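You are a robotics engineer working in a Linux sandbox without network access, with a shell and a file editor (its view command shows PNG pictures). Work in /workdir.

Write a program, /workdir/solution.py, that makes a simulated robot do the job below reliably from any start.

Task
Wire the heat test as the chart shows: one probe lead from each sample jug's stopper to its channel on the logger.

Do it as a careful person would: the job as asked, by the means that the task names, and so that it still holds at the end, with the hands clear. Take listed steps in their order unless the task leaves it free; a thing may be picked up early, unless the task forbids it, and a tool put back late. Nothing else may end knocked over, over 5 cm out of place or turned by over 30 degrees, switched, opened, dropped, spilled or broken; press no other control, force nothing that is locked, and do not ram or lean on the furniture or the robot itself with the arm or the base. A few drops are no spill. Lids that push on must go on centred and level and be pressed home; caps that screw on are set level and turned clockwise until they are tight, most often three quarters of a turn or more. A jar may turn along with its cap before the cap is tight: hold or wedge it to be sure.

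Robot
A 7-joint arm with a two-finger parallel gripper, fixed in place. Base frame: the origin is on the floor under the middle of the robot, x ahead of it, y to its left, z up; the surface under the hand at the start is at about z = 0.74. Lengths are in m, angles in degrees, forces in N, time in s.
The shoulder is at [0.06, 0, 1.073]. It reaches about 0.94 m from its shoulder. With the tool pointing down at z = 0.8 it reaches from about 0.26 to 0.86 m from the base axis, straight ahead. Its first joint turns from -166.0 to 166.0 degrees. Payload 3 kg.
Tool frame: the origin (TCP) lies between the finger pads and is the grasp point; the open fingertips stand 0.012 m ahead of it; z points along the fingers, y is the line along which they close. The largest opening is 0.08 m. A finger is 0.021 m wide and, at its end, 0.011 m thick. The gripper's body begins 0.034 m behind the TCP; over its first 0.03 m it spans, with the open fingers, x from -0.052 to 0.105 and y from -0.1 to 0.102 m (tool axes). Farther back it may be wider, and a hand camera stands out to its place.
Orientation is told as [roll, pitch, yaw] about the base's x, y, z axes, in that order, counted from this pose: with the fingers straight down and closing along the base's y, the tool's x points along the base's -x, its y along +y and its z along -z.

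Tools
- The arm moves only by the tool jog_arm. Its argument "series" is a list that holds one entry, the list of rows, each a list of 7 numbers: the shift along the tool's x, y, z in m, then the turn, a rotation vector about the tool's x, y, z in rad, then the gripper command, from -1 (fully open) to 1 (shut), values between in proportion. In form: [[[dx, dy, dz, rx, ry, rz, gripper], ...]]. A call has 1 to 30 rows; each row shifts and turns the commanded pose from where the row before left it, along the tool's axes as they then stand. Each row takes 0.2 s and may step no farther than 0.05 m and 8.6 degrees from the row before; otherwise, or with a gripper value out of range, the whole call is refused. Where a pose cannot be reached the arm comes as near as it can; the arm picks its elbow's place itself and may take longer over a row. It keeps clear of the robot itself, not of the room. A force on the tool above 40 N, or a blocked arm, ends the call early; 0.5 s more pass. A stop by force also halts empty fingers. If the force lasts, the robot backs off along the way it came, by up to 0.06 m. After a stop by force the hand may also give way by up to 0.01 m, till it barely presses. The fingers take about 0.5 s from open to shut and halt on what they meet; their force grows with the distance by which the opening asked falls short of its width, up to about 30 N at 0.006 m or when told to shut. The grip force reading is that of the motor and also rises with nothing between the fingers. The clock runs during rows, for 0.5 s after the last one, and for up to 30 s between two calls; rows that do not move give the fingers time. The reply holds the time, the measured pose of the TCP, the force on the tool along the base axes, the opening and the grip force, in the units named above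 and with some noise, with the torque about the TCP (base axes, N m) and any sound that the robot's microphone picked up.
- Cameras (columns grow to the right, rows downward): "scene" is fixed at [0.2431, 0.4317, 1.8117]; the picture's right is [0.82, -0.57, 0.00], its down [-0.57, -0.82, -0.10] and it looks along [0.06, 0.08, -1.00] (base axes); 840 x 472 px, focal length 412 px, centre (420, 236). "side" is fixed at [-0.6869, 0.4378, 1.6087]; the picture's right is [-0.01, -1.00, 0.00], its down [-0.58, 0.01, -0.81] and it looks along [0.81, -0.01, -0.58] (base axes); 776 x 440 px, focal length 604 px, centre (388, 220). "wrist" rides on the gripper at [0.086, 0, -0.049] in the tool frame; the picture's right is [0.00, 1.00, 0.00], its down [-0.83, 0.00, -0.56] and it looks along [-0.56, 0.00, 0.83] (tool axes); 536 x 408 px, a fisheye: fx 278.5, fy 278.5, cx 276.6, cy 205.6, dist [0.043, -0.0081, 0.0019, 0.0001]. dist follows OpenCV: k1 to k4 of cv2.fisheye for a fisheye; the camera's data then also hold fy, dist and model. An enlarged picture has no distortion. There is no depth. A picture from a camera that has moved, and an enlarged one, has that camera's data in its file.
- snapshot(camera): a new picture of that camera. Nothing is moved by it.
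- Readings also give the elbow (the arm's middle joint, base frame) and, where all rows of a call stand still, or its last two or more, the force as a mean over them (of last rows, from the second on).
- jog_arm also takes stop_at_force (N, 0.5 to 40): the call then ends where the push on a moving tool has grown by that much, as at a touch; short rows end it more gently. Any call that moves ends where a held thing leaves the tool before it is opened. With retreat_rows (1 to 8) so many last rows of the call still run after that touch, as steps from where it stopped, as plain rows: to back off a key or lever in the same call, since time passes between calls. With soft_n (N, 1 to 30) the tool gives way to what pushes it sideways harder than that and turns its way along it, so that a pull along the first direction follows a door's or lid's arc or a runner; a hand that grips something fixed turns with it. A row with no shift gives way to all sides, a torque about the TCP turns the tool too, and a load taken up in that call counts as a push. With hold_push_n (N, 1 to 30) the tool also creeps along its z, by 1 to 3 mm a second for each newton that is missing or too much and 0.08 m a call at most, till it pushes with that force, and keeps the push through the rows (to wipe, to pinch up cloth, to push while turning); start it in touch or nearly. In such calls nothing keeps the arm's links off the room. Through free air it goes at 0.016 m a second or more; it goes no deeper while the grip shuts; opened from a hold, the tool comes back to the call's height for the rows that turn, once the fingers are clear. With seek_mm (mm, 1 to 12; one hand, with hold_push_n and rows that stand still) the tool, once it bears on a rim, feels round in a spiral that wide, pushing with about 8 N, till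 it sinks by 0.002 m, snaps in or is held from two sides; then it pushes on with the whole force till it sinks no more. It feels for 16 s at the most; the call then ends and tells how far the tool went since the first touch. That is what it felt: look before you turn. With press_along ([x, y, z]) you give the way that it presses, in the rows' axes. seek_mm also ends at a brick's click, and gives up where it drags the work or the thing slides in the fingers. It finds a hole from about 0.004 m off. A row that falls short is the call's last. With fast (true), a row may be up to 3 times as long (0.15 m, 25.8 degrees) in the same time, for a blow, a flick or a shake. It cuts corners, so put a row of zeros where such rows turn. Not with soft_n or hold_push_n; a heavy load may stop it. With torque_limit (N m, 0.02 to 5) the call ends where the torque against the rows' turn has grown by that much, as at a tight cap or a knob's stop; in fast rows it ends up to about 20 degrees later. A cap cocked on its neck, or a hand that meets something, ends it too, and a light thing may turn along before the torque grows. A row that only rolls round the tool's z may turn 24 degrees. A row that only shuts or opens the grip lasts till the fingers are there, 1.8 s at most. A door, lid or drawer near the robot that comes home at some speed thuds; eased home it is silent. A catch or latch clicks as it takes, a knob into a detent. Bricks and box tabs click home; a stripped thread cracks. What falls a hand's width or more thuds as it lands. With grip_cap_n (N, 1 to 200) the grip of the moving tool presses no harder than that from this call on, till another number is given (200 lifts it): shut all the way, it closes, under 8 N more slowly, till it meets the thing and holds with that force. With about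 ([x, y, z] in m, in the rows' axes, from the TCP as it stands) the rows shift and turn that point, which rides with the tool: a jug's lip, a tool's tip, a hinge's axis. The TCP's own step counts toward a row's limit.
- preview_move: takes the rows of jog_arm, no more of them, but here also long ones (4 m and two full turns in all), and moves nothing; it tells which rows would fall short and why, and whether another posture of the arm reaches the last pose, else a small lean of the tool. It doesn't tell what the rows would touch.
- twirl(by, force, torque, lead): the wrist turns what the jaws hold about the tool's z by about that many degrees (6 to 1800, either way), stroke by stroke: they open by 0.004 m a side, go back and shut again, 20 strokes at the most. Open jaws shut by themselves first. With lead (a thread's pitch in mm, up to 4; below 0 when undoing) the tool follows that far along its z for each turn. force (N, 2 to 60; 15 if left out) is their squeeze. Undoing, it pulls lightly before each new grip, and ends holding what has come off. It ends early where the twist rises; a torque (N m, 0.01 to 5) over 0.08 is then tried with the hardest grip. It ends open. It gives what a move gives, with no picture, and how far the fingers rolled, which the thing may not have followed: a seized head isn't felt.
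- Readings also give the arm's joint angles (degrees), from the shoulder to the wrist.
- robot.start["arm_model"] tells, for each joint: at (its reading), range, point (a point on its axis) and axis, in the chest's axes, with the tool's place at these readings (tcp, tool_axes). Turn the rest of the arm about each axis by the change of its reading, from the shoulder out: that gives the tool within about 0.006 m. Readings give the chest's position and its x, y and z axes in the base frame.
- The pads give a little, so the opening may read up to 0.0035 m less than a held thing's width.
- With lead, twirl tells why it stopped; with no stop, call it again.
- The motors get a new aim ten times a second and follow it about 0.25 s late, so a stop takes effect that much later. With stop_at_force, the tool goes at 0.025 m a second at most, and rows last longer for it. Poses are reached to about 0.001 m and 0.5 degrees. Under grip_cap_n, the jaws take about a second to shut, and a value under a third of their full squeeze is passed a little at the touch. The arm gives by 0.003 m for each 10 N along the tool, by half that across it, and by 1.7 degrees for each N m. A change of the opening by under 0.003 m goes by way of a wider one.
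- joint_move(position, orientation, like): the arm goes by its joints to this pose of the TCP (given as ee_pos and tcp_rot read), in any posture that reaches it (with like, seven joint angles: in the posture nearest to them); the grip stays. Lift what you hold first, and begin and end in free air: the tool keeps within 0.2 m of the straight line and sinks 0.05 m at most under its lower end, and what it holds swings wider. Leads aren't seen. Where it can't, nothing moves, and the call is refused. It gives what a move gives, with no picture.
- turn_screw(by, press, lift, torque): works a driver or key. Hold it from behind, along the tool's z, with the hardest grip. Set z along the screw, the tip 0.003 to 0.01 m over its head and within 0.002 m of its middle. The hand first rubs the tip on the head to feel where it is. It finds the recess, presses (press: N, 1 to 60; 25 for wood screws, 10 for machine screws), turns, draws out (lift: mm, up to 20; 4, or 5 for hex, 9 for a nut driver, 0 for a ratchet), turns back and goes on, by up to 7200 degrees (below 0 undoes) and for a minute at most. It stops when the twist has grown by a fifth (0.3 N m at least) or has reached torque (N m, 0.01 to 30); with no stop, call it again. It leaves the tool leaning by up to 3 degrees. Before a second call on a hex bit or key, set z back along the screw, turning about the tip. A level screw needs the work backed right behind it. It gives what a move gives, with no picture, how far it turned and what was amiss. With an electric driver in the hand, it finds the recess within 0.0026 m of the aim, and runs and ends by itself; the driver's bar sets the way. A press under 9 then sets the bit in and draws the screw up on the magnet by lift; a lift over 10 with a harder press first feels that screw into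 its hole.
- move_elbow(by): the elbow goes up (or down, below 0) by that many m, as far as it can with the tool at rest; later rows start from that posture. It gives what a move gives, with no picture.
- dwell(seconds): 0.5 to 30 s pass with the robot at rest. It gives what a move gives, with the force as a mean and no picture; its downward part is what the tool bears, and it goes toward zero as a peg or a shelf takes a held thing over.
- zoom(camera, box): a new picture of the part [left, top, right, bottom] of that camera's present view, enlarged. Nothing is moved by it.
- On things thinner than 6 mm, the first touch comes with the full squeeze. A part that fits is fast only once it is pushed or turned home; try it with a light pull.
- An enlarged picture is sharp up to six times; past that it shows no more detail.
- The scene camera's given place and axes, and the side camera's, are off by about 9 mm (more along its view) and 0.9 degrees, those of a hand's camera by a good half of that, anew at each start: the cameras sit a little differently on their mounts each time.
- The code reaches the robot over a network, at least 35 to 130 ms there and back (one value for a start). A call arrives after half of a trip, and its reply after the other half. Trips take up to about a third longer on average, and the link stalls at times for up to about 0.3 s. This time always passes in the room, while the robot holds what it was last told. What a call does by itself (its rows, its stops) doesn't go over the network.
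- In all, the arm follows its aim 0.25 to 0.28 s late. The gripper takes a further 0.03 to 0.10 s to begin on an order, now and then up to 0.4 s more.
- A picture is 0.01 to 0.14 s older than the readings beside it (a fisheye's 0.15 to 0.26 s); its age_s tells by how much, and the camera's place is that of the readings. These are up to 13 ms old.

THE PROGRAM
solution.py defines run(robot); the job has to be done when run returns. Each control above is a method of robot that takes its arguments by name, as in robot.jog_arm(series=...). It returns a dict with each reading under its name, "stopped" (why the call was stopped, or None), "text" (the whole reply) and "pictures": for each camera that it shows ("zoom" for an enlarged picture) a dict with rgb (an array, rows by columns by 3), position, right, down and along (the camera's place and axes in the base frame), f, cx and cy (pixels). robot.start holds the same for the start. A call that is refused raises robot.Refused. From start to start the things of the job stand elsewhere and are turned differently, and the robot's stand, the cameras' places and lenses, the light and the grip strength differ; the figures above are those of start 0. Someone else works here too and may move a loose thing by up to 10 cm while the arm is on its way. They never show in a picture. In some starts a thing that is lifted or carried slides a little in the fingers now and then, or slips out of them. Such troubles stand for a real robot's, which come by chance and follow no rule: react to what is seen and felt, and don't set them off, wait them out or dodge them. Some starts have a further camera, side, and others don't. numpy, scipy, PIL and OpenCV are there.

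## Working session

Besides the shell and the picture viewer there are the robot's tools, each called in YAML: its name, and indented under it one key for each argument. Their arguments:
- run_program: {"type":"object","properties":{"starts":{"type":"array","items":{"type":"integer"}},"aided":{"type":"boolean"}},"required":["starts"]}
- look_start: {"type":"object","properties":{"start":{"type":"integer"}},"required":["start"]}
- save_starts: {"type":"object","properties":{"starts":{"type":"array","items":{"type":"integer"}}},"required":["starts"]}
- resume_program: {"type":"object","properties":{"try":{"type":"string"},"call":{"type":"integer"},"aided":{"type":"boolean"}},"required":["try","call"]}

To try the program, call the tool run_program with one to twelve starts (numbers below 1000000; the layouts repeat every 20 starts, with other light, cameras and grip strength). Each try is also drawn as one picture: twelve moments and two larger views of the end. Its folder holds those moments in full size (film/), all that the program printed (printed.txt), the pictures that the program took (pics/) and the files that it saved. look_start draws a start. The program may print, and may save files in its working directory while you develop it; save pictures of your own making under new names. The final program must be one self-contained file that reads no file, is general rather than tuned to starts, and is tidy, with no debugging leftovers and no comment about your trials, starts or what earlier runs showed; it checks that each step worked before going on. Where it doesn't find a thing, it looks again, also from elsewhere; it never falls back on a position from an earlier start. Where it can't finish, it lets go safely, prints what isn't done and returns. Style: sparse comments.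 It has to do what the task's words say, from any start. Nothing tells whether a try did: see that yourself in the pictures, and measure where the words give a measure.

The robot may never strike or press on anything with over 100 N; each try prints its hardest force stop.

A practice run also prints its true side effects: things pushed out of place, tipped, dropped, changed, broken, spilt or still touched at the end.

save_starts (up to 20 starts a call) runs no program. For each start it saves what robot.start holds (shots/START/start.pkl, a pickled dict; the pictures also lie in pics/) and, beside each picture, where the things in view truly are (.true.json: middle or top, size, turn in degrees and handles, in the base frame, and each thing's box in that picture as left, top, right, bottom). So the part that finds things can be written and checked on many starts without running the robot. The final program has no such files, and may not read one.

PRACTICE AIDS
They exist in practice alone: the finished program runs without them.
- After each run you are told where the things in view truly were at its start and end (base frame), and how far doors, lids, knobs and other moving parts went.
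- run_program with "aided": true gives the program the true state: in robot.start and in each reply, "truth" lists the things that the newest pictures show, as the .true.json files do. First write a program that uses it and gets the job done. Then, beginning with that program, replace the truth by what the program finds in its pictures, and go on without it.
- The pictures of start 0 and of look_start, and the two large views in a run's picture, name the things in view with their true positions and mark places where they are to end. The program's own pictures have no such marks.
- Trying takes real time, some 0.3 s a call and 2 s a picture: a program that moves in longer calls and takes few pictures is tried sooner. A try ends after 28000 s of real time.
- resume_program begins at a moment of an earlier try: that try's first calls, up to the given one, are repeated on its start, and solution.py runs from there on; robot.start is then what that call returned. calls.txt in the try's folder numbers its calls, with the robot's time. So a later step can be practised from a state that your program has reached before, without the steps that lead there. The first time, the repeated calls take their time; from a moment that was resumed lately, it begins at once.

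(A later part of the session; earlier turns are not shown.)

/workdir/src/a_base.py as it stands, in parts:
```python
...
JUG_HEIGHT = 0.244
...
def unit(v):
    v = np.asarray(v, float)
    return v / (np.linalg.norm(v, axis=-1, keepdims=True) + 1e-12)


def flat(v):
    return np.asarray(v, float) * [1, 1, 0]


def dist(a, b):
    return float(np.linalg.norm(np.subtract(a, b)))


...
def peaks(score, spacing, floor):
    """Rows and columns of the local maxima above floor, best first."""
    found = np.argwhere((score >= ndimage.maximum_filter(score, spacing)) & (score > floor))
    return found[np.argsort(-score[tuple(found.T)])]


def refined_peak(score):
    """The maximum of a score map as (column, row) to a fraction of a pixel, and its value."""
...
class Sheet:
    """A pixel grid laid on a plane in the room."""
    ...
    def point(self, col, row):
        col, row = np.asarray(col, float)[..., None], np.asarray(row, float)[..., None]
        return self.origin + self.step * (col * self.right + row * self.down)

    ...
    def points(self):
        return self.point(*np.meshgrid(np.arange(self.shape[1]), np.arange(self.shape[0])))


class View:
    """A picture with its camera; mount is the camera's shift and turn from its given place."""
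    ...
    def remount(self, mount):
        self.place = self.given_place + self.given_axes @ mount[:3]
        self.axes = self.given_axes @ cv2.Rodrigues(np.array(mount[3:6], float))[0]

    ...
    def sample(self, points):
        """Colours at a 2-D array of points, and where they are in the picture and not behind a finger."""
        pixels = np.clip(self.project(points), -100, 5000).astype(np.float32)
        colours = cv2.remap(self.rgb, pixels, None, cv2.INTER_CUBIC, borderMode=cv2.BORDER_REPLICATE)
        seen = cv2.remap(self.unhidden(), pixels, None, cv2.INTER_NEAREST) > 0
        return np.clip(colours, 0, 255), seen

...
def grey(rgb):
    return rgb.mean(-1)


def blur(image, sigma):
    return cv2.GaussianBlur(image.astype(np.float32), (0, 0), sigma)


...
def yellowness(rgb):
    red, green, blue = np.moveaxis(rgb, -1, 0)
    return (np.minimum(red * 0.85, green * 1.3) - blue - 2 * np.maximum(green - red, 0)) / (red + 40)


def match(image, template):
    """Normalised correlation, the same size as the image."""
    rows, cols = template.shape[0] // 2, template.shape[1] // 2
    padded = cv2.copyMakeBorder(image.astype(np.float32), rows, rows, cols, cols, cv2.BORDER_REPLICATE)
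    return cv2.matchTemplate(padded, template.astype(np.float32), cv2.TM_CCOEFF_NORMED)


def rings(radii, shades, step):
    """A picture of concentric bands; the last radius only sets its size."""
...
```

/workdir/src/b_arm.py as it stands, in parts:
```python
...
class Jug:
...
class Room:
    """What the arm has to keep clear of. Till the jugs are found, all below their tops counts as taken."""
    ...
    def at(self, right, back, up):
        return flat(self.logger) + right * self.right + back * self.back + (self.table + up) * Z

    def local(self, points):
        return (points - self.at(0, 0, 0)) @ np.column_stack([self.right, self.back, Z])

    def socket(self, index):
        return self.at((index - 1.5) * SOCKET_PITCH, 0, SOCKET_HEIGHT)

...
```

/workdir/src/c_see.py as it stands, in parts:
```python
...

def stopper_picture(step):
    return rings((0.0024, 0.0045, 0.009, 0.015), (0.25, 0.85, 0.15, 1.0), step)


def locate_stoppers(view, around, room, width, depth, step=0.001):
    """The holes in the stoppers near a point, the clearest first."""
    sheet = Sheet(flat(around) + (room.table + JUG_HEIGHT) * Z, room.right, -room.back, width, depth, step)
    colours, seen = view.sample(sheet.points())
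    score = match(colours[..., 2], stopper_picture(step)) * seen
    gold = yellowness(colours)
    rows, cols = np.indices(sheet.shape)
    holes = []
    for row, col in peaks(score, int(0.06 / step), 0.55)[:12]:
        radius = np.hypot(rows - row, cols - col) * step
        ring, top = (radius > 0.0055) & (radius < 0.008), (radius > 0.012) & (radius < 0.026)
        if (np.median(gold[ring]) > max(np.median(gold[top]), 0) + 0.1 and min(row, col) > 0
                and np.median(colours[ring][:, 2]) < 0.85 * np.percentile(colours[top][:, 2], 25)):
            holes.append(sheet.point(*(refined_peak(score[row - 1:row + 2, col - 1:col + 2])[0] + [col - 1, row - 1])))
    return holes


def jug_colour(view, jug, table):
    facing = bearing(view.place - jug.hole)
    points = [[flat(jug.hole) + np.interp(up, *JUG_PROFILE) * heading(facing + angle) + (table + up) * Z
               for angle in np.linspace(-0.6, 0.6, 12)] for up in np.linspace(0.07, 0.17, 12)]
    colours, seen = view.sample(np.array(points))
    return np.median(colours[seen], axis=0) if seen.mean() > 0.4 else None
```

```bash
cd /workdir; cat > off.py <<'E'
import glob,pickle,json,time
for f in sorted(glob.glob('/workdir/src/[a-y]_*.py')): exec(compile(open(f).read(),f,'exec'))
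np.set_printoptions(precision=4,suppress=True,linewidth=170)
def wr(f,im):
    im=np.clip(im,0,255).astype(np.uint8); cv2.imwrite(f,im[...,::-1] if im.ndim==3 else im)
def mkview(d,mount=None):
    v=View.__new__(View); v.__dict__.update(d); v.rgb=v.rgb.astype(np.float32)
    if mount is not None: v.remount(mount)
    return v
def survey(s):
    d=pickle.load(open(f'/workdir/runs/{"012" if s<10 else "013"}_start{s}/survey.pkl','rb'))
    t,l,b,j=d['room']; room=Room(t,l,b,[Jug(h) for h in j])
    return {k:mkview(v,d['mount']) for k,v in d['views'].items()},room,d
def truth(s):
    T={}
    for f in glob.glob(f'/workdir/shots/{s}/pics/*.true.json'):
        for t in json.load(open(f))['things']: T[(t['name'],tuple(t['centre']))]=t
    return list(T.values())
def grid(ims,cols):
    h=max(i.shape[0] for i in ims); w=max(i.shape[1] for i in ims)
    o=np.zeros((h*((len(ims)+cols-1)//cols),w*cols,3),np.float32)
    for k,i in enumerate(ims):
        if i.ndim==2: i=np.dstack([i]*3)
        o[(k//cols)*h:(k//cols)*h+i.shape[0],(k%cols)*w:(k%cols)*w+i.shape[1]]=i
    return o
E
cat > t.py <<'E'
from off import *
ims=[]
for s in range(20):
    V,room,d=survey(s); v=V['jugs']
    sheet = Sheet(room.at(0,0.04,JUG_HEIGHT), room.right, -room.back, 0.85, .13, .001)
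    c,seen=v.sample(sheet.points()); ims.append(c)
    score = match(c[..., 2], stopper_picture(.001)) * seen
    gold = yellowness(c); rows, cols = np.indices(sheet.shape); o=[]
    for row, col in peaks(score, 60, 0.45)[:6]:
        radius = np.hypot(rows - row, cols - col) * .001
        ring, top = (radius > 0.0055) & (radius < 0.008), (radius > 0.012) & (radius < 0.026)
        o.append('%d:%.2f g%.2f/%.2f b%.2f'%(col,score[row,col],np.median(gold[ring]),np.median(gold[top]),np.median(c[ring][:, 2])/np.percentile(c[top][:, 2], 25)))
    print(s,' | '.join(o))
wr('v/a.png',grid(ims,2))
E
python t.py
```

```text
0 601:0.98 g0.38/0.01 b0.22 | 80:0.98 g0.27/0.04 b0.23 | 245:0.98 g0.37/0.02 b0.21 | 763:0.96 g0.31/0.05 b0.32 | 426:0.57 g0.09/0.12 b0.80 | 341:0.55 g-1.45/-1.31 b0.97
1 253:0.98 g0.39/-0.02 b0.18 | 765:0.97 g0.34/0.03 b0.25 | 606:0.97 g0.38/-0.00 b0.21 | 87:0.97 g0.28/0.01 b0.19 | 703:0.54 g-0.14/-0.90 b0.58 | 424:0.52 g0.05/0.07 b0.79
2 245:0.98 g0.28/0.06 b0.36 | 598:0.98 g0.30/0.07 b0.36 | 94:0.96 g0.20/0.07 b0.43 | 763:0.93 g0.24/0.07 b0.49 | 424:0.64 g0.09/0.11 b0.72 | 701:0.62 g-0.08/-0.72 b0.66
3 245:0.98 g0.42/0.08 b0.19 | 606:0.97 g0.38/0.09 b0.23 | 767:0.97 g0.33/0.10 b0.32 | 95:0.96 g0.32/0.08 b0.24 | 423:0.58 g0.11/0.14 b0.78 | 704:0.56 g-0.07/-0.70 b0.63
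4 248:0.98 g0.34/0.06 b0.25 | 595:0.98 g0.35/0.07 b0.26 | 85:0.97 g0.26/0.05 b0.28 | 766:0.97 g0.30/0.07 b0.36 | 740:0.59 g-0.12/-0.23 b0.72 | 705:0.56 g-0.10/-0.71 b0.61
5 245:0.98 g0.33/-0.09 b0.25 | 759:0.98 g0.27/0.01 b0.36 | 88:0.97 g0.21/-0.02 b0.31 | 601:0.96 g0.34/-0.07 b0.26 | 734:0.57 g-0.13/-0.34 b0.68 | 587:0.51 g-0.18/-0.03 b0.68
6 605:0.98 g0.45/0.10 b0.14 | 254:0.97 g0.45/0.09 b0.15 | 765:0.96 g0.38/0.10 b0.24 | 89:0.96 g0.38/0.09 b0.13 | 738:0.53 g-0.11/-0.15 b0.70 | 2:0.52 g-1.18/-1.26 b0.86
7 245:0.99 g0.34/0.04 b0.29 | 605:0.97 g0.33/0.06 b0.30 | 87:0.97 g0.23/0.06 b0.34 | 768:0.97 g0.29/0.08 b0.40 | 623:0.55 g-1.89/-1.67 b0.97 | 561:0.54 g0.04/0.06 b0.76
8 245:0.97 g0.22/-0.03 b0.42 | 605:0.96 g0.22/-0.06 b0.42 | 87:0.94 g0.13/0.02 b0.49 | 755:0.93 g0.18/-0.01 b0.53 | 424:0.63 g0.14/0.15 b0.72 | 732:0.61 g-0.04/-0.14 b0.70
9 605:0.98 g0.33/0.06 b0.30 | 245:0.98 g0.33/0.05 b0.28 | 90:0.97 g0.24/0.06 b0.33 | 755:0.96 g0.28/0.07 b0.39 | 422:0.63 g0.11/0.12 b0.70 | 694:0.57 g-0.05/-0.73 b0.66
10 245:0.99 g0.26/0.01 b0.32 | 606:0.98 g0.27/0.02 b0.33 | 756:0.97 g0.24/0.04 b0.41 | 82:0.96 g0.18/0.04 b0.38 | 425:0.59 g0.08/0.10 b0.78 | 695:0.58 g-0.09/-0.61 b0.61
11 605:0.98 g0.30/0.02 b0.28 | 248:0.98 g0.30/0.01 b0.28 | 95:0.97 g0.19/0.03 b0.34 | 766:0.96 g0.25/0.04 b0.39 | 425:0.58 g0.09/0.10 b0.76 | 595:0.54 g-0.11/-0.05 b0.69
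12 245:0.97 g0.25/0.10 b0.43 | 605:0.96 g0.26/0.10 b0.44 | 89:0.93 g0.19/0.10 b0.51 | 766:0.91 g0.24/0.11 b0.55 | 705:0.60 g-0.03/-0.40 b0.72 | 94:0.57 g-0.13/-0.12 b0.75
13 605:0.98 g0.40/0.02 b0.17 | 764:0.97 g0.36/0.04 b0.23 | 245:0.96 g0.39/0.01 b0.17 | 94:0.95 g0.31/0.04 b0.16 | 428:0.59 g0.08/0.10 b0.70 | 98:0.58 g-0.25/-0.23 b0.75
14 245:0.98 g0.27/0.10 b0.39 | 606:0.98 g0.29/0.10 b0.40 | 89:0.94 g0.20/0.10 b0.48 | 769:0.92 g0.25/0.11 b0.51 | 12:0.58 g-1.04/-1.07 b0.88 | 707:0.57 g-0.06/-0.56 b0.72
15 87:0.98 g0.27/0.07 b0.26 | 766:0.97 g0.29/0.07 b0.34 | 605:0.97 g0.36/0.07 b0.23 | 259:0.62 g0.29/0.06 b0.34 | 704:0.57 g-0.08/-0.77 b0.61 | 425:0.56 g0.09/0.10 b0.80
16 605:0.97 g0.17/-0.05 b0.44 | 253:0.96 g0.16/-0.01 b0.44 | 91:0.93 g0.10/0.01 b0.52 | 763:0.92 g0.15/0.01 b0.54 | 738:0.68 g-0.27/-0.37 b0.74 | 428:0.60 g0.06/0.08 b0.75
17 242:0.98 g0.28/0.10 b0.36 | 605:0.97 g0.29/0.10 b0.37 | 88:0.95 g0.23/0.10 b0.41 | 755:0.95 g0.25/0.11 b0.48 | 424:0.64 g0.13/0.14 b0.75 | 731:0.63 g-0.06/-0.09 b0.74
18 245:0.97 g0.25/0.06 b0.38 | 606:0.96 g0.25/0.05 b0.41 | 85:0.94 g0.17/0.07 b0.47 | 762:0.93 g0.21/0.07 b0.52 | 739:0.63 g-0.08/-0.17 b0.79 | 424:0.59 g0.10/0.12 b0.79
19 605:0.97 g0.24/0.07 b0.44 | 250:0.97 g0.24/0.06 b0.44 | 88:0.93 g0.16/0.07 b0.51 | 765:0.92 g0.22/0.08 b0.53 | 703:0.58 g-0.10/-0.73 b0.74 | 11:0.56 g-1.20/-1.32 b0.88
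```

View /workdir/v/a.png

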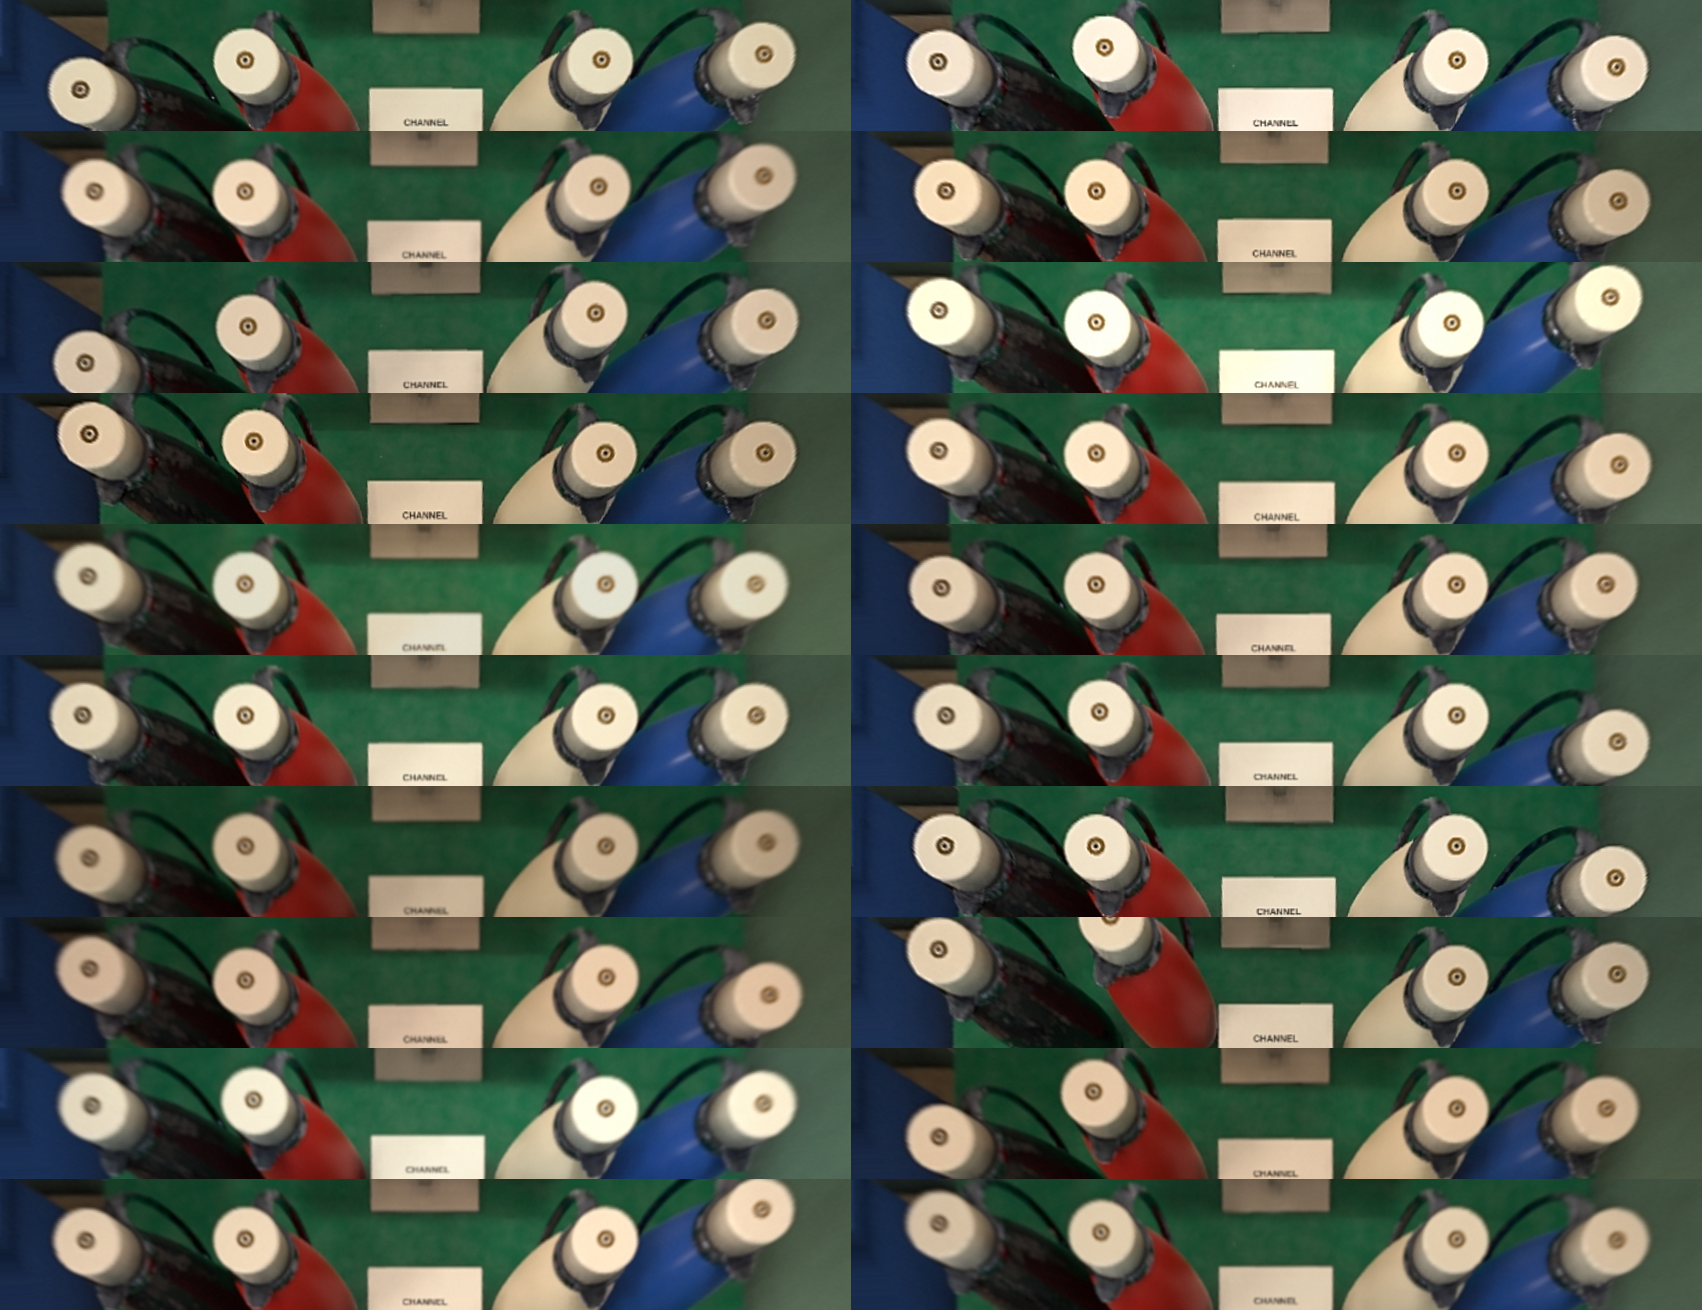

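```bash
cd /workdir; python - <<'E'
p='src/c_see.py'; s=open(p).read()
a=s.index("def locate_stoppers"); b=s.index("def jug_colour")
s=s[:a]+'''def locate_stoppers(view, around, room, width, depth, step=0.001):
    """The holes in the stoppers near a point, the clearest first."""
    sheet = Sheet(flat(around) + (room.table + JUG_HEIGHT) * Z, room.right, -room.back, width, depth, step)
    colours, seen = view.sample(sheet.points())
    blue = colours[..., 2]
    score = match(blue, stopper_picture(step)) * seen * (blur(blue, 0.004 / step) < 0.8 * blur(blue, 0.013 / step))
    return [sheet.point(*(refined_peak(score[row - 1:row + 2, col - 1:col + 2])[0] + [col - 1, row - 1]))
            for row, col in peaks(score, int(0.09 / step), 0.78) if min(row, col) > 0]


'''+s[b:]
open(p,'w').write(s)
E
cat > t.py <<'E'
from off import *
ims=[]
for s in range(20):
    V,room,d=survey(s); v=V['jugs']
    H=sorted(locate_stoppers(v,room.at(0,.04,0),room,1.0,.3),key=lambda h:room.local(h)[0])
    H2=sorted(locate_stoppers(V['chart'],room.at(0,.04,0),room,1.0,.3),key=lambda h:room.local(h)[0])
    print(s,len(H),len(H2),[np.round(1000*(min(H,key=lambda h:dist(h,a))-a)[:2],1).tolist() for a in H2],[None if (c:=jug_colour(V['over'],Jug(h),room.table)) is None else c.astype(int).tolist() for h in H])
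    if s in (0,2,8,12,15,16): ims.append(V['chartz'].rgb[::-1,::-1])
wr('v/a.png',grid(ims,3))
E
python t.py
```

```text
0 4 4 [[-0.2, 0.4], [-0.2, 0.1], [-0.3, -0.2], [-0.7, -0.2]] [[18, 19, 14], [118, 28, 21], [173, 166, 135], [27, 58, 109]]
1 4 4 [[0.1, 0.8], [0.2, 0.3], [0.2, -0.1], [-0.0, 0.1]] [[17, 19, 17], [127, 31, 26], [184, 178, 155], [28, 61, 121]]
2 4 4 [[-0.4, -0.5], [-0.5, -0.5], [-0.4, -0.5], [-0.4, -0.5]] [[16, 15, 12], [103, 25, 19], [174, 161, 132], [24, 53, 101]]
3 4 4 [[0.1, -0.2], [0.1, 0.0], [0.1, 0.1], [0.1, 0.4]] [[18, 17, 13], [114, 28, 21], [177, 165, 132], [25, 54, 99]]
4 4 4 [[0.2, -0.1], [-0.0, -0.0], [-0.2, -0.2], [-0.2, -0.3]] [[14, 16, 14], [101, 26, 20], [168, 162, 134], [26, 56, 106]]
5 4 4 [[-0.3, 0.3], [-0.2, -0.0], [-0.1, -0.5], [-0.5, -0.5]] [[18, 22, 17], [126, 34, 25], [187, 181, 146], [27, 61, 112]]
6 4 4 [[0.3, -0.7], [-0.0, -0.8], [-0.4, -0.7], [-0.5, -0.6]] [[13, 13, 9], [90, 21, 15], [142, 134, 106], [19, 44, 83]]
7 4 4 [[0.5, -0.9], [0.3, -0.8], [-0.0, -0.8], [0.0, -1.0]] [[16, 18, 14], [106, 26, 19], [170, 159, 131], [25, 55, 105]]
8 5 5 [[-0.1, 0.3], [-0.0, 0.4], [-2.0, -1.3], [-0.0, 0.1], [-0.1, 0.2]] [[19, 20, 15], [123, 31, 21], [43, 103, 63], [189, 177, 140], [29, 61, 109]]
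9 4 4 [[-0.3, -0.5], [-0.5, -0.4], [-0.7, -0.3], [-0.8, -0.0]] [[13, 15, 11], [101, 24, 17], [164, 152, 123], [23, 51, 96]]
10 4 4 [[-0.2, 0.3], [-0.2, -0.0], [-0.2, -0.6], [-0.5, -0.8]] [[15, 16, 11], [107, 26, 19], [162, 156, 126], [22, 52, 98]]
11 4 4 [[0.4, -1.1], [0.1, -0.8], [-0.3, -0.5], [-0.2, -0.5]] [[10, 12, 9], [81, 18, 12], [129, 123, 100], [17, 42, 82]]
12 4 4 [[0.3, -0.2], [0.1, -0.4], [0.2, -0.7], [0.7, -0.9]] [[14, 13, 9], [98, 22, 14], [157, 143, 111], [20, 45, 82]]
13 4 4 [[0.2, 0.0], [-0.0, -0.2], [-0.2, -0.3], [-0.2, -0.4]] [None, [115, 29, 22], [167, 161, 132], [27, 58, 111]]
14 5 5 [[-0.5, -0.0], [-0.3, -0.3], [-2.3, -1.8], [-0.4, -0.4], [-0.4, -0.2]] [[14, 14, 11], [105, 23, 16], [27, 63, 40], [169, 151, 121], [25, 53, 99]]
15 4 4 [[-0.2, 0.0], [-0.2, 0.2], [-0.0, 0.0], [0.0, 0.2]] [[14, 18, 14], [112, 28, 21], [166, 159, 129], [22, 52, 100]]
16 4 5 [[0.3, -0.3], [0.1, -0.3], [-145.9, -31.3], [-0.1, -0.7], [0.1, -0.8]] [[13, 17, 14], [97, 25, 19], [153, 154, 130], [22, 54, 107]]
17 4 5 [[0.1, -0.5], [-0.0, -0.3], [-145.5, -18.7], [-0.6, -0.6], [-1.1, -0.4]] [[14, 15, 10], [98, 23, 15], [169, 151, 116], [23, 48, 87]]
18 4 4 [[0.3, 0.2], [0.5, 0.3], [0.3, 0.4], [0.0, 0.5]] [[11, 12, 9], [90, 20, 14], [153, 140, 113], [21, 45, 85]]
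19 4 4 [[0.4, -0.1], [0.2, -0.3], [-0.2, -0.4], [-0.6, -0.5]] [[17, 17, 14], [113, 28, 21], [172, 162, 135], [26, 54, 102]]
```

View /workdir/v/a.png

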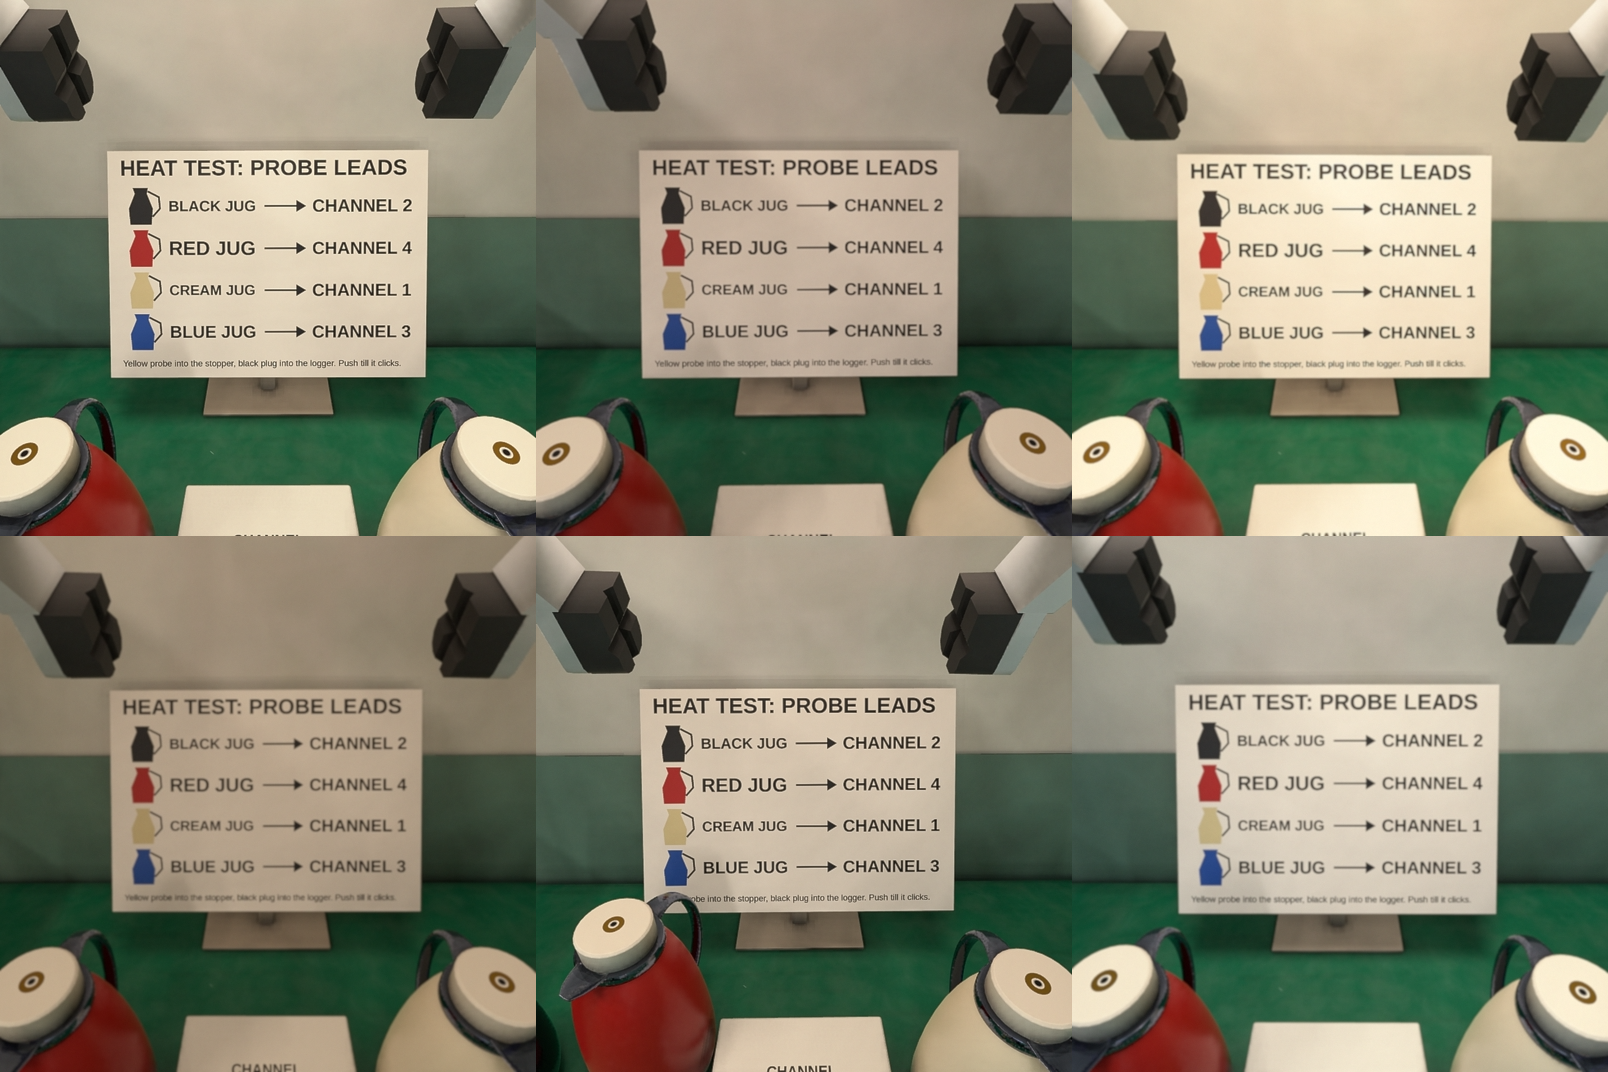

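```bash
cd /workdir; python - <<'E'
p='src/c_see.py'; s=open(p).read()
s=s.replace('''def stopper_picture(step):
    return rings((0.0024, 0.0045, 0.009, 0.015), (0.25, 0.85, 0.15, 1.0), step)
''','''def stopper_picture(step, size=0.022):
    return rings((0.0024, 0.0045, 0.009, size), (0.25, 0.85, 0.15, 1.0), step)
''')
s+='''

# ---------------------------------------------------------------- reading the chart

def glyph(ink):
    """A sign's ink, cut out and brought to a standard size."""
    rows, cols = np.nonzero(ink > 0.45 * ink.max())
    cut = ink[max(rows.min() - 1, 0):rows.max() + 2, max(cols.min() - 1, 0):cols.max() + 2]
    cut = blur(cv2.resize(cut, (20, 28), interpolation=cv2.INTER_AREA), 1.3)
    return unit((cut - cut.mean()).ravel())


def socket_labels(view, room):
    """The digit under each socket."""
    labels = []
    for i in range(4):
        sheet = Sheet(room.socket(i) - 0.022 * Z, room.right, -Z, 0.026, 0.023, 0.0005)
        shade = grey(view.sample(sheet.points())[0])
        labels.append(glyph(np.clip(1 - shade / np.percentile(shade, 80), 0, 1)))
    return labels


def chart_rows(view, around, room):
    """For each arrow on the chart: the colour of the jug drawn before it and the last sign after it."""
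    facing = unit(around - view.place)
    right = unit(room.right - facing * (room.right @ facing))
    colours = view.sample(Sheet(around, right, np.cross(facing, right), 0.56, 0.5, 0.0005).points())[0]
    darkest = colours.min(-1)
    paper = cv2.morphologyEx(blur(darkest, 1), cv2.MORPH_CLOSE, np.ones((71, 71), np.uint8))
    ink = np.clip(1 - darkest / (paper + 1), 0, 1) * (paper > 0.55 * np.percentile(paper, 85))
    _, labels, stats, _ = cv2.connectedComponentsWithStats((ink > 0.25).astype(np.uint8))
    arrows = []
    for i, (left, top, width, height, _) in enumerate(stats):
        thickness = (labels[top:top + height, left:left + width] == i).sum(0)
        if i and 45 < width < 160 and 2.3 < width / height < 6 and thickness[:int(0.6 * width)].max() < 0.65 * height:
            arrows.append((left, top + height // 2, width))
    columns = [[b for b in arrows if abs(b[0] - a[0]) < a[2] / 2] for a in arrows]
    solid = cv2.erode((ink > 0.2).astype(np.uint8), np.ones((17, 17), np.uint8)) > 0
    rows = []
    for left, row, width in max(columns, key=len, default=[]):
        band = slice(max(row - int(0.3 * width), 0), row + int(0.3 * width))
        after = ink[band, left + width + 2:]
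        inked = np.flatnonzero(after.max(0) > 0.4)
        text = np.split(inked, np.flatnonzero(np.diff(inked) > 0.3 * width) + 1)[0]
        icon = np.flatnonzero(solid[row, :left])
        if len(text) and len(icon):
            last = np.split(text, np.flatnonzero(np.diff(text) > 0.08 * width) + 1)[-1]
            icon = icon[icon > icon[-1] - 0.2 * width]
            rows.append((np.median(colours[row, icon], axis=0), glyph(after[:, max(last[0] - 3, 0):last[-1] + 4])))
    return rows


def hue(colour):
    return np.r_[colour / (colour.sum() + 60), 0.2 * colour.max() / (colour.max() + 40)]


def best_pairs(cost):
    """The cheapest assignment of rows to columns, and by how much the next one is dearer."""
    orders = list(itertools.permutations(range(cost.shape[1]), cost.shape[0]))
    totals = np.array([cost[np.arange(len(cost)), order].sum() for order in orders])
    ranking = np.argsort(totals)
    return orders[ranking[0]], totals[ranking[1]] - totals[ranking[0]] if len(orders) > 1 else np.inf


def read_chart(rows, labels, jugs):
    """The socket for each jug, or None where the reading isn't sure."""
    if len(rows) != len(jugs):
        return None
    likeness = np.array([[sign @ label for label in labels] for _, sign in rows])
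    sockets, sign_lead = best_pairs(1 - likeness)
    row_of, colour_lead = best_pairs(np.array([[dist(hue(jug.colour), hue(c)) for c, _ in rows] for jug in jugs]))
    if sign_lead < 0.15 or colour_lead < 0.15 or likeness[np.arange(len(rows)), sockets].min() < 0.6:
        return None
    return [sockets[row] for row in row_of]
'''
open(p,'w').write(s)
E
cat > t.py <<'E'
from off import *
for s in range(20):
    V,room,d=survey(s); v=V['jugs']
    H=sorted(locate_stoppers(v,room.at(0,.04,0),room,1.0,.3),key=lambda h:room.local(h)[0])
    H2=sorted(locate_stoppers(V['chart'],room.at(0,.04,0),room,1.0,.3),key=lambda h:room.local(h)[0])
    jugs=[Jug(h) for h in H]
    for j in jugs:
        j.colour=np.median([c for k in ('over','jugs','chart') if (c:=jug_colour(V[k],j,room.table)) is not None],axis=0)
    L=socket_labels(V['cal0'],room)
    o=[]
    for k in ('chartz','chart'):
        rows=chart_rows(V[k],room.at(0,.25,.28),room)
        lk=np.array([[sign @ label for label in L] for _, sign in rows])
        o.append((len(rows),read_chart(rows,L,jugs),lk.max(1).round(2) if len(rows) else 0,round(best_pairs(1-lk)[1],2) if len(rows)==4 else 0,round(best_pairs(np.array([[dist(hue(jug.colour), hue(c)) for c, _ in rows] for jug in jugs]))[1],2) if len(rows)==len(jugs) else 0))
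    print(s,len(H),len(H2),*o[0],'|',*o[1][:2])
E
python t.py
```

```text
0 4 4 4 [1, 3, 0, 2] [0.96 0.94 0.96 0.97] 0.73 0.2 | 4 [1, 3, 0, 2]
1 4 4 4 None [0.89 0.43 0.58 0.78] 0.46 0.18 | 4 None
2 4 4 4 [1, 3, 0, 2] [0.96 0.9  0.95 0.91] 0.82 0.22 | 4 None
3 4 4 4 None [0.99 0.71 0.55 0.97] 0.8 0.23 | 4 None
4 4 4 4 [1, 3, 0, 2] [0.95 0.76 0.96 0.97] 0.75 0.21 | 4 [1, 3, 0, 2]
5 4 4 4 None [0.53 0.7  0.87 0.51] 0.32 0.16 | 4 None
6 4 4 4 [1, 3, 0, 2] [0.96 0.96 0.95 0.98] 0.82 0.22 | 4 [1, 3, 0, 2]
7 4 4 4 None [0.53 0.52 0.92 0.43] 0.23 0.19 | 4 None
8 4 4 4 None [0.46 0.57 0.74 0.59] 0.08 0.17 | 4 None
9 4 4 4 None [0.58 0.95 0.9  0.96] 0.5 0.21 | 4 None
10 4 4 4 None [0.51 0.62 0.89 0.46] 0.3 0.2 | 4 None
11 4 4 4 None [0.52 0.62 0.9  0.31] 0.2 0.2 | 4 [1, 3, 0, 2]
12 4 4 4 None [0.64 0.59 0.86 0.61] 0.29 0.25 | 4 None
13 4 4 4 None [0.87 0.97 0.45 0.96] 0.58 0.2 | 4 None
14 4 4 4 None [0.45 0.89 0.95 0.56] 0.36 0.22 | 4 None
15 4 4 4 None [0.51 0.62 0.91 0.35] 0.16 0.21 | 4 None
16 4 4 4 [1, 3, 0, 2] [0.95 0.91 0.94 0.96] 0.76 0.19 | 4 None
17 4 4 4 None [0.69 0.71 0.96 0.48] 0.23 0.22 | 4 None
18 4 4 4 None [0.4  0.61 0.96 0.21] 0.16 0.24 | 4 None
19 4 4 4 None [0.63 0.55 0.76 0.53] 0.06 0.2 | 4 None
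```

```bash
cd /workdir; python - <<'E'
p='src/c_see.py'; s=open(p).read()
s=s.replace("inked = np.flatnonzero(after.max(0) > 0.4)","inked = np.flatnonzero(after.max(0) > 0.55 * after[:, :2 * width].max())")
s=s.replace("last = np.split(text, np.flatnonzero(np.diff(text) > 0.08 * width) + 1)[-1]","last = text[np.argmax(np.diff(text) * (text[1:] > text[-1] - 0.4 * width)) + 1:]")
s=s.replace("if len(text) and len(icon):","if len(text) > 9 and len(icon):")
s=s.replace("return np.r_[colour / (colour.sum() + 60), 0.2 * colour.max() / (colour.max() + 40)]","return np.r_[colour / (colour.sum() + 30), colour.sum() / 1000]")
open(p,'w').write(s)
E
python t.py
```

```text
0 4 4 4 [1, 3, 0, 2] [0.96 0.94 0.96 0.97] 0.73 0.39 | 4 [1, 3, 0, 2]
1 4 4 4 None [0.89 0.43 0.58 0.78] 0.46 0.39 | 4 None
2 4 4 4 [1, 3, 0, 2] [0.96 0.9  0.95 0.91] 0.82 0.42 | 4 None
3 4 4 4 None [0.99 0.71 0.55 0.97] 0.8 0.43 | 4 None
4 4 4 4 [1, 3, 0, 2] [0.95 0.76 0.96 0.97] 0.75 0.41 | 4 [1, 3, 0, 2]
5 4 4 4 None [0.53 0.7  0.87 0.51] 0.32 0.37 | 4 None
6 4 4 4 [1, 3, 0, 2] [0.96 0.96 0.95 0.98] 0.82 0.39 | 4 [1, 3, 0, 2]
7 4 4 4 None [0.53 0.52 0.92 0.43] 0.23 0.4 | 4 None
8 4 4 4 None [0.46 0.57 0.81 0.59] 0.11 0.41 | 4 None
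9 4 4 4 None [0.58 0.95 0.9  0.96] 0.5 0.41 | 4 [1, 3, 0, 2]
10 4 4 4 None [0.51 0.62 0.89 0.46] 0.3 0.41 | 4 None
11 4 4 4 None [0.52 0.62 0.9  0.31] 0.2 0.4 | 4 [1, 3, 0, 2]
12 4 4 4 None [0.64 0.59 0.86 0.61] 0.29 0.39 | 4 None
13 4 4 4 None [0.87 0.97 0.45 0.96] 0.58 0.43 | 4 None
14 4 4 4 None [0.45 0.89 0.95 0.56] 0.36 0.39 | 4 None
15 4 4 4 None [0.51 0.62 0.91 0.35] 0.16 0.39 | 4 None
16 4 4 4 [1, 3, 0, 2] [0.95 0.91 0.9  0.96] 0.76 0.39 | 4 None
17 4 4 4 None [0.69 0.71 0.96 0.48] 0.23 0.38 | 4 None
18 4 4 4 None [0.4  0.61 0.96 0.21] 0.16 0.4 | 4 None
19 4 4 4 None [0.63 0.55 0.76 0.53] 0.06 0.39 | 4 None
```

```bash
cd /workdir; cat > t2.py <<'E'
import off
from off import *
ims=[]
g0=off.glyph
def g(ink):
    ims.append(cv2.resize(ink*255,None,fx=2,fy=2)); return g0(ink)
off.glyph=g
for s in (0,1,5,8,18,19):
    V,room,d=survey(s)
    L=socket_labels(V['cal0'],room); rows=chart_rows(V['chartz'],room.at(0,.25,.28),room)
wr('v/a.png',grid(ims,8))
E
python t2.py
```

```text
(no output)
```

View /workdir/v/a.png

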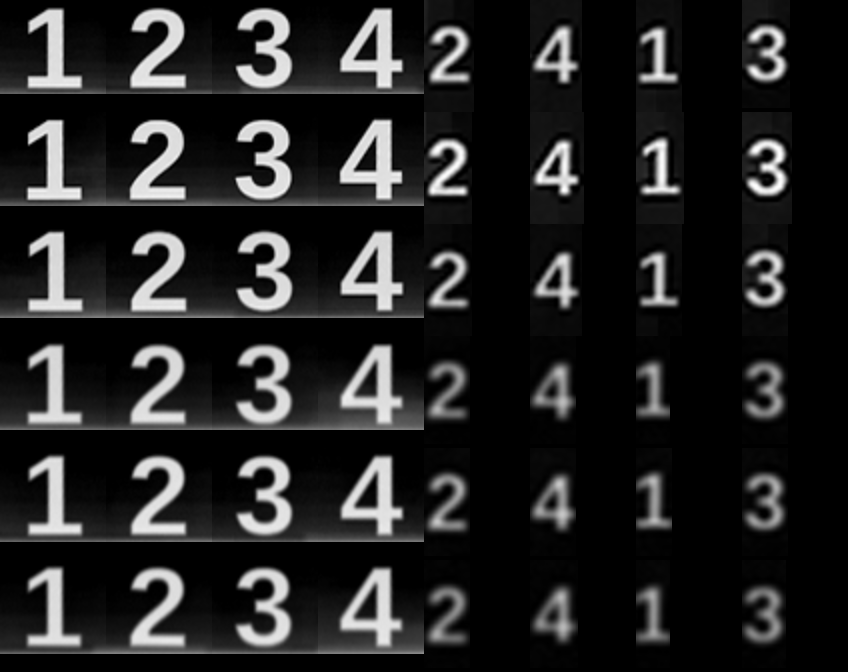

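```bash
cd /workdir; sed -i 's|np.clip(1 - shade / np.percentile(shade, 80), 0, 1)|np.clip(1 - shade / np.percentile(shade, 85, axis=1, keepdims=True), 0, 1)|; s|max(last\[0\] - 3, 0):last\[-1\] + 4|max(last[0] - 4, 0):last[-1] + 5|' src/c_see.py; python t.py | cut -c1-90
cat > t2.py <<'E'
from off import *
ims=[]
for s in range(20):
    V,room,d=survey(s)
    sheet=Sheet(room.at(0,-.16,.003),room.right,-room.back,1.24,.42,.0015)
    P=sheet.points(); u=room.local(P)[...,0]
    c=np.where((u<-.1)[...,None],V['top-0.28'].sample(P)[0],np.where((u>.1)[...,None],V['top0.28'].sample(P)[0],V['top0'].sample(P)[0]))
    c=np.ascontiguousarray(c); cv2.putText(c,str(s),(5,25),0,.8,(255,255,0),2); ims.append(c)
wr('v/a.png',grid(ims[:10],2));wr('v/b.png',grid(ims[10:],2))
E
python t2.py
```

```text
0 4 4 4 [1, 3, 0, 2] [0.97 0.97 0.97 0.97] 0.78 0.39 | 4 [1, 3, 0, 2]
1 4 4 4 [1, 3, 0, 2] [0.97 0.95 0.96 0.98] 0.85 0.39 | 4 [1, 3, 0, 2]
2 4 4 4 [1, 3, 0, 2] [0.98 0.92 0.97 0.93] 0.87 0.42 | 4 None
3 4 4 4 [1, 3, 0, 2] [0.99 0.99 0.99 0.97] 0.85 0.43 | 4 [1, 3, 0, 2]
4 4 4 4 [1, 3, 0, 2] [0.98 0.98 0.97 0.98] 0.82 0.41 | 4 [1, 3, 0, 2]
5 4 4 4 [1, 3, 0, 2] [0.95 0.97 0.98 0.95] 0.84 0.37 | 4 [1, 3, 0, 2]
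6 4 4 4 [1, 3, 0, 2] [0.96 0.96 0.95 0.99] 0.87 0.39 | 4 [1, 3, 0, 2]
7 4 4 4 [1, 3, 0, 2] [0.98 0.96 0.98 0.98] 0.83 0.4 | 4 None
8 4 4 4 [1, 3, 0, 2] [0.96 0.94 0.95 0.93] 0.78 0.41 | 4 None
9 4 4 4 [1, 3, 0, 2] [0.98 0.98 0.98 0.96] 0.84 0.41 | 4 [1, 3, 0, 2]
10 4 4 4 [1, 3, 0, 2] [0.95 0.98 0.97 0.94] 0.9 0.41 | 4 [1, 3, 0, 2]
11 4 4 4 [1, 3, 0, 2] [0.94 0.99 0.97 0.97] 0.9 0.4 | 4 [1, 3, 0, 2]
12 4 4 4 [1, 3, 0, 2] [0.93 0.92 0.91 0.94] 0.78 0.39 | 4 None
13 4 4 4 [1, 3, 0, 2] [0.95 0.98 0.97 0.96] 0.86 0.43 | 4 [1, 3, 0, 2]
14 4 4 4 [1, 3, 0, 2] [0.96 0.89 0.96 0.95] 0.82 0.39 | 4 None
15 4 4 4 [1, 3, 0, 2] [0.94 0.99 0.98 0.98] 0.88 0.39 | 4 [1, 3, 0, 2]
16 4 4 4 [1, 3, 0, 2] [0.97 0.92 0.94 0.94] 0.78 0.39 | 4 None
17 4 4 4 [1, 3, 0, 2] [0.98 0.95 0.98 0.97] 0.82 0.38 | 4 None
18 4 4 4 [1, 3, 0, 2] [0.96 0.95 0.94 0.93] 0.82 0.4 | 4 None
19 4 4 4 [1, 3, 0, 2] [0.94 0.91 0.96 0.91] 0.85 0.39 | 4 None
```

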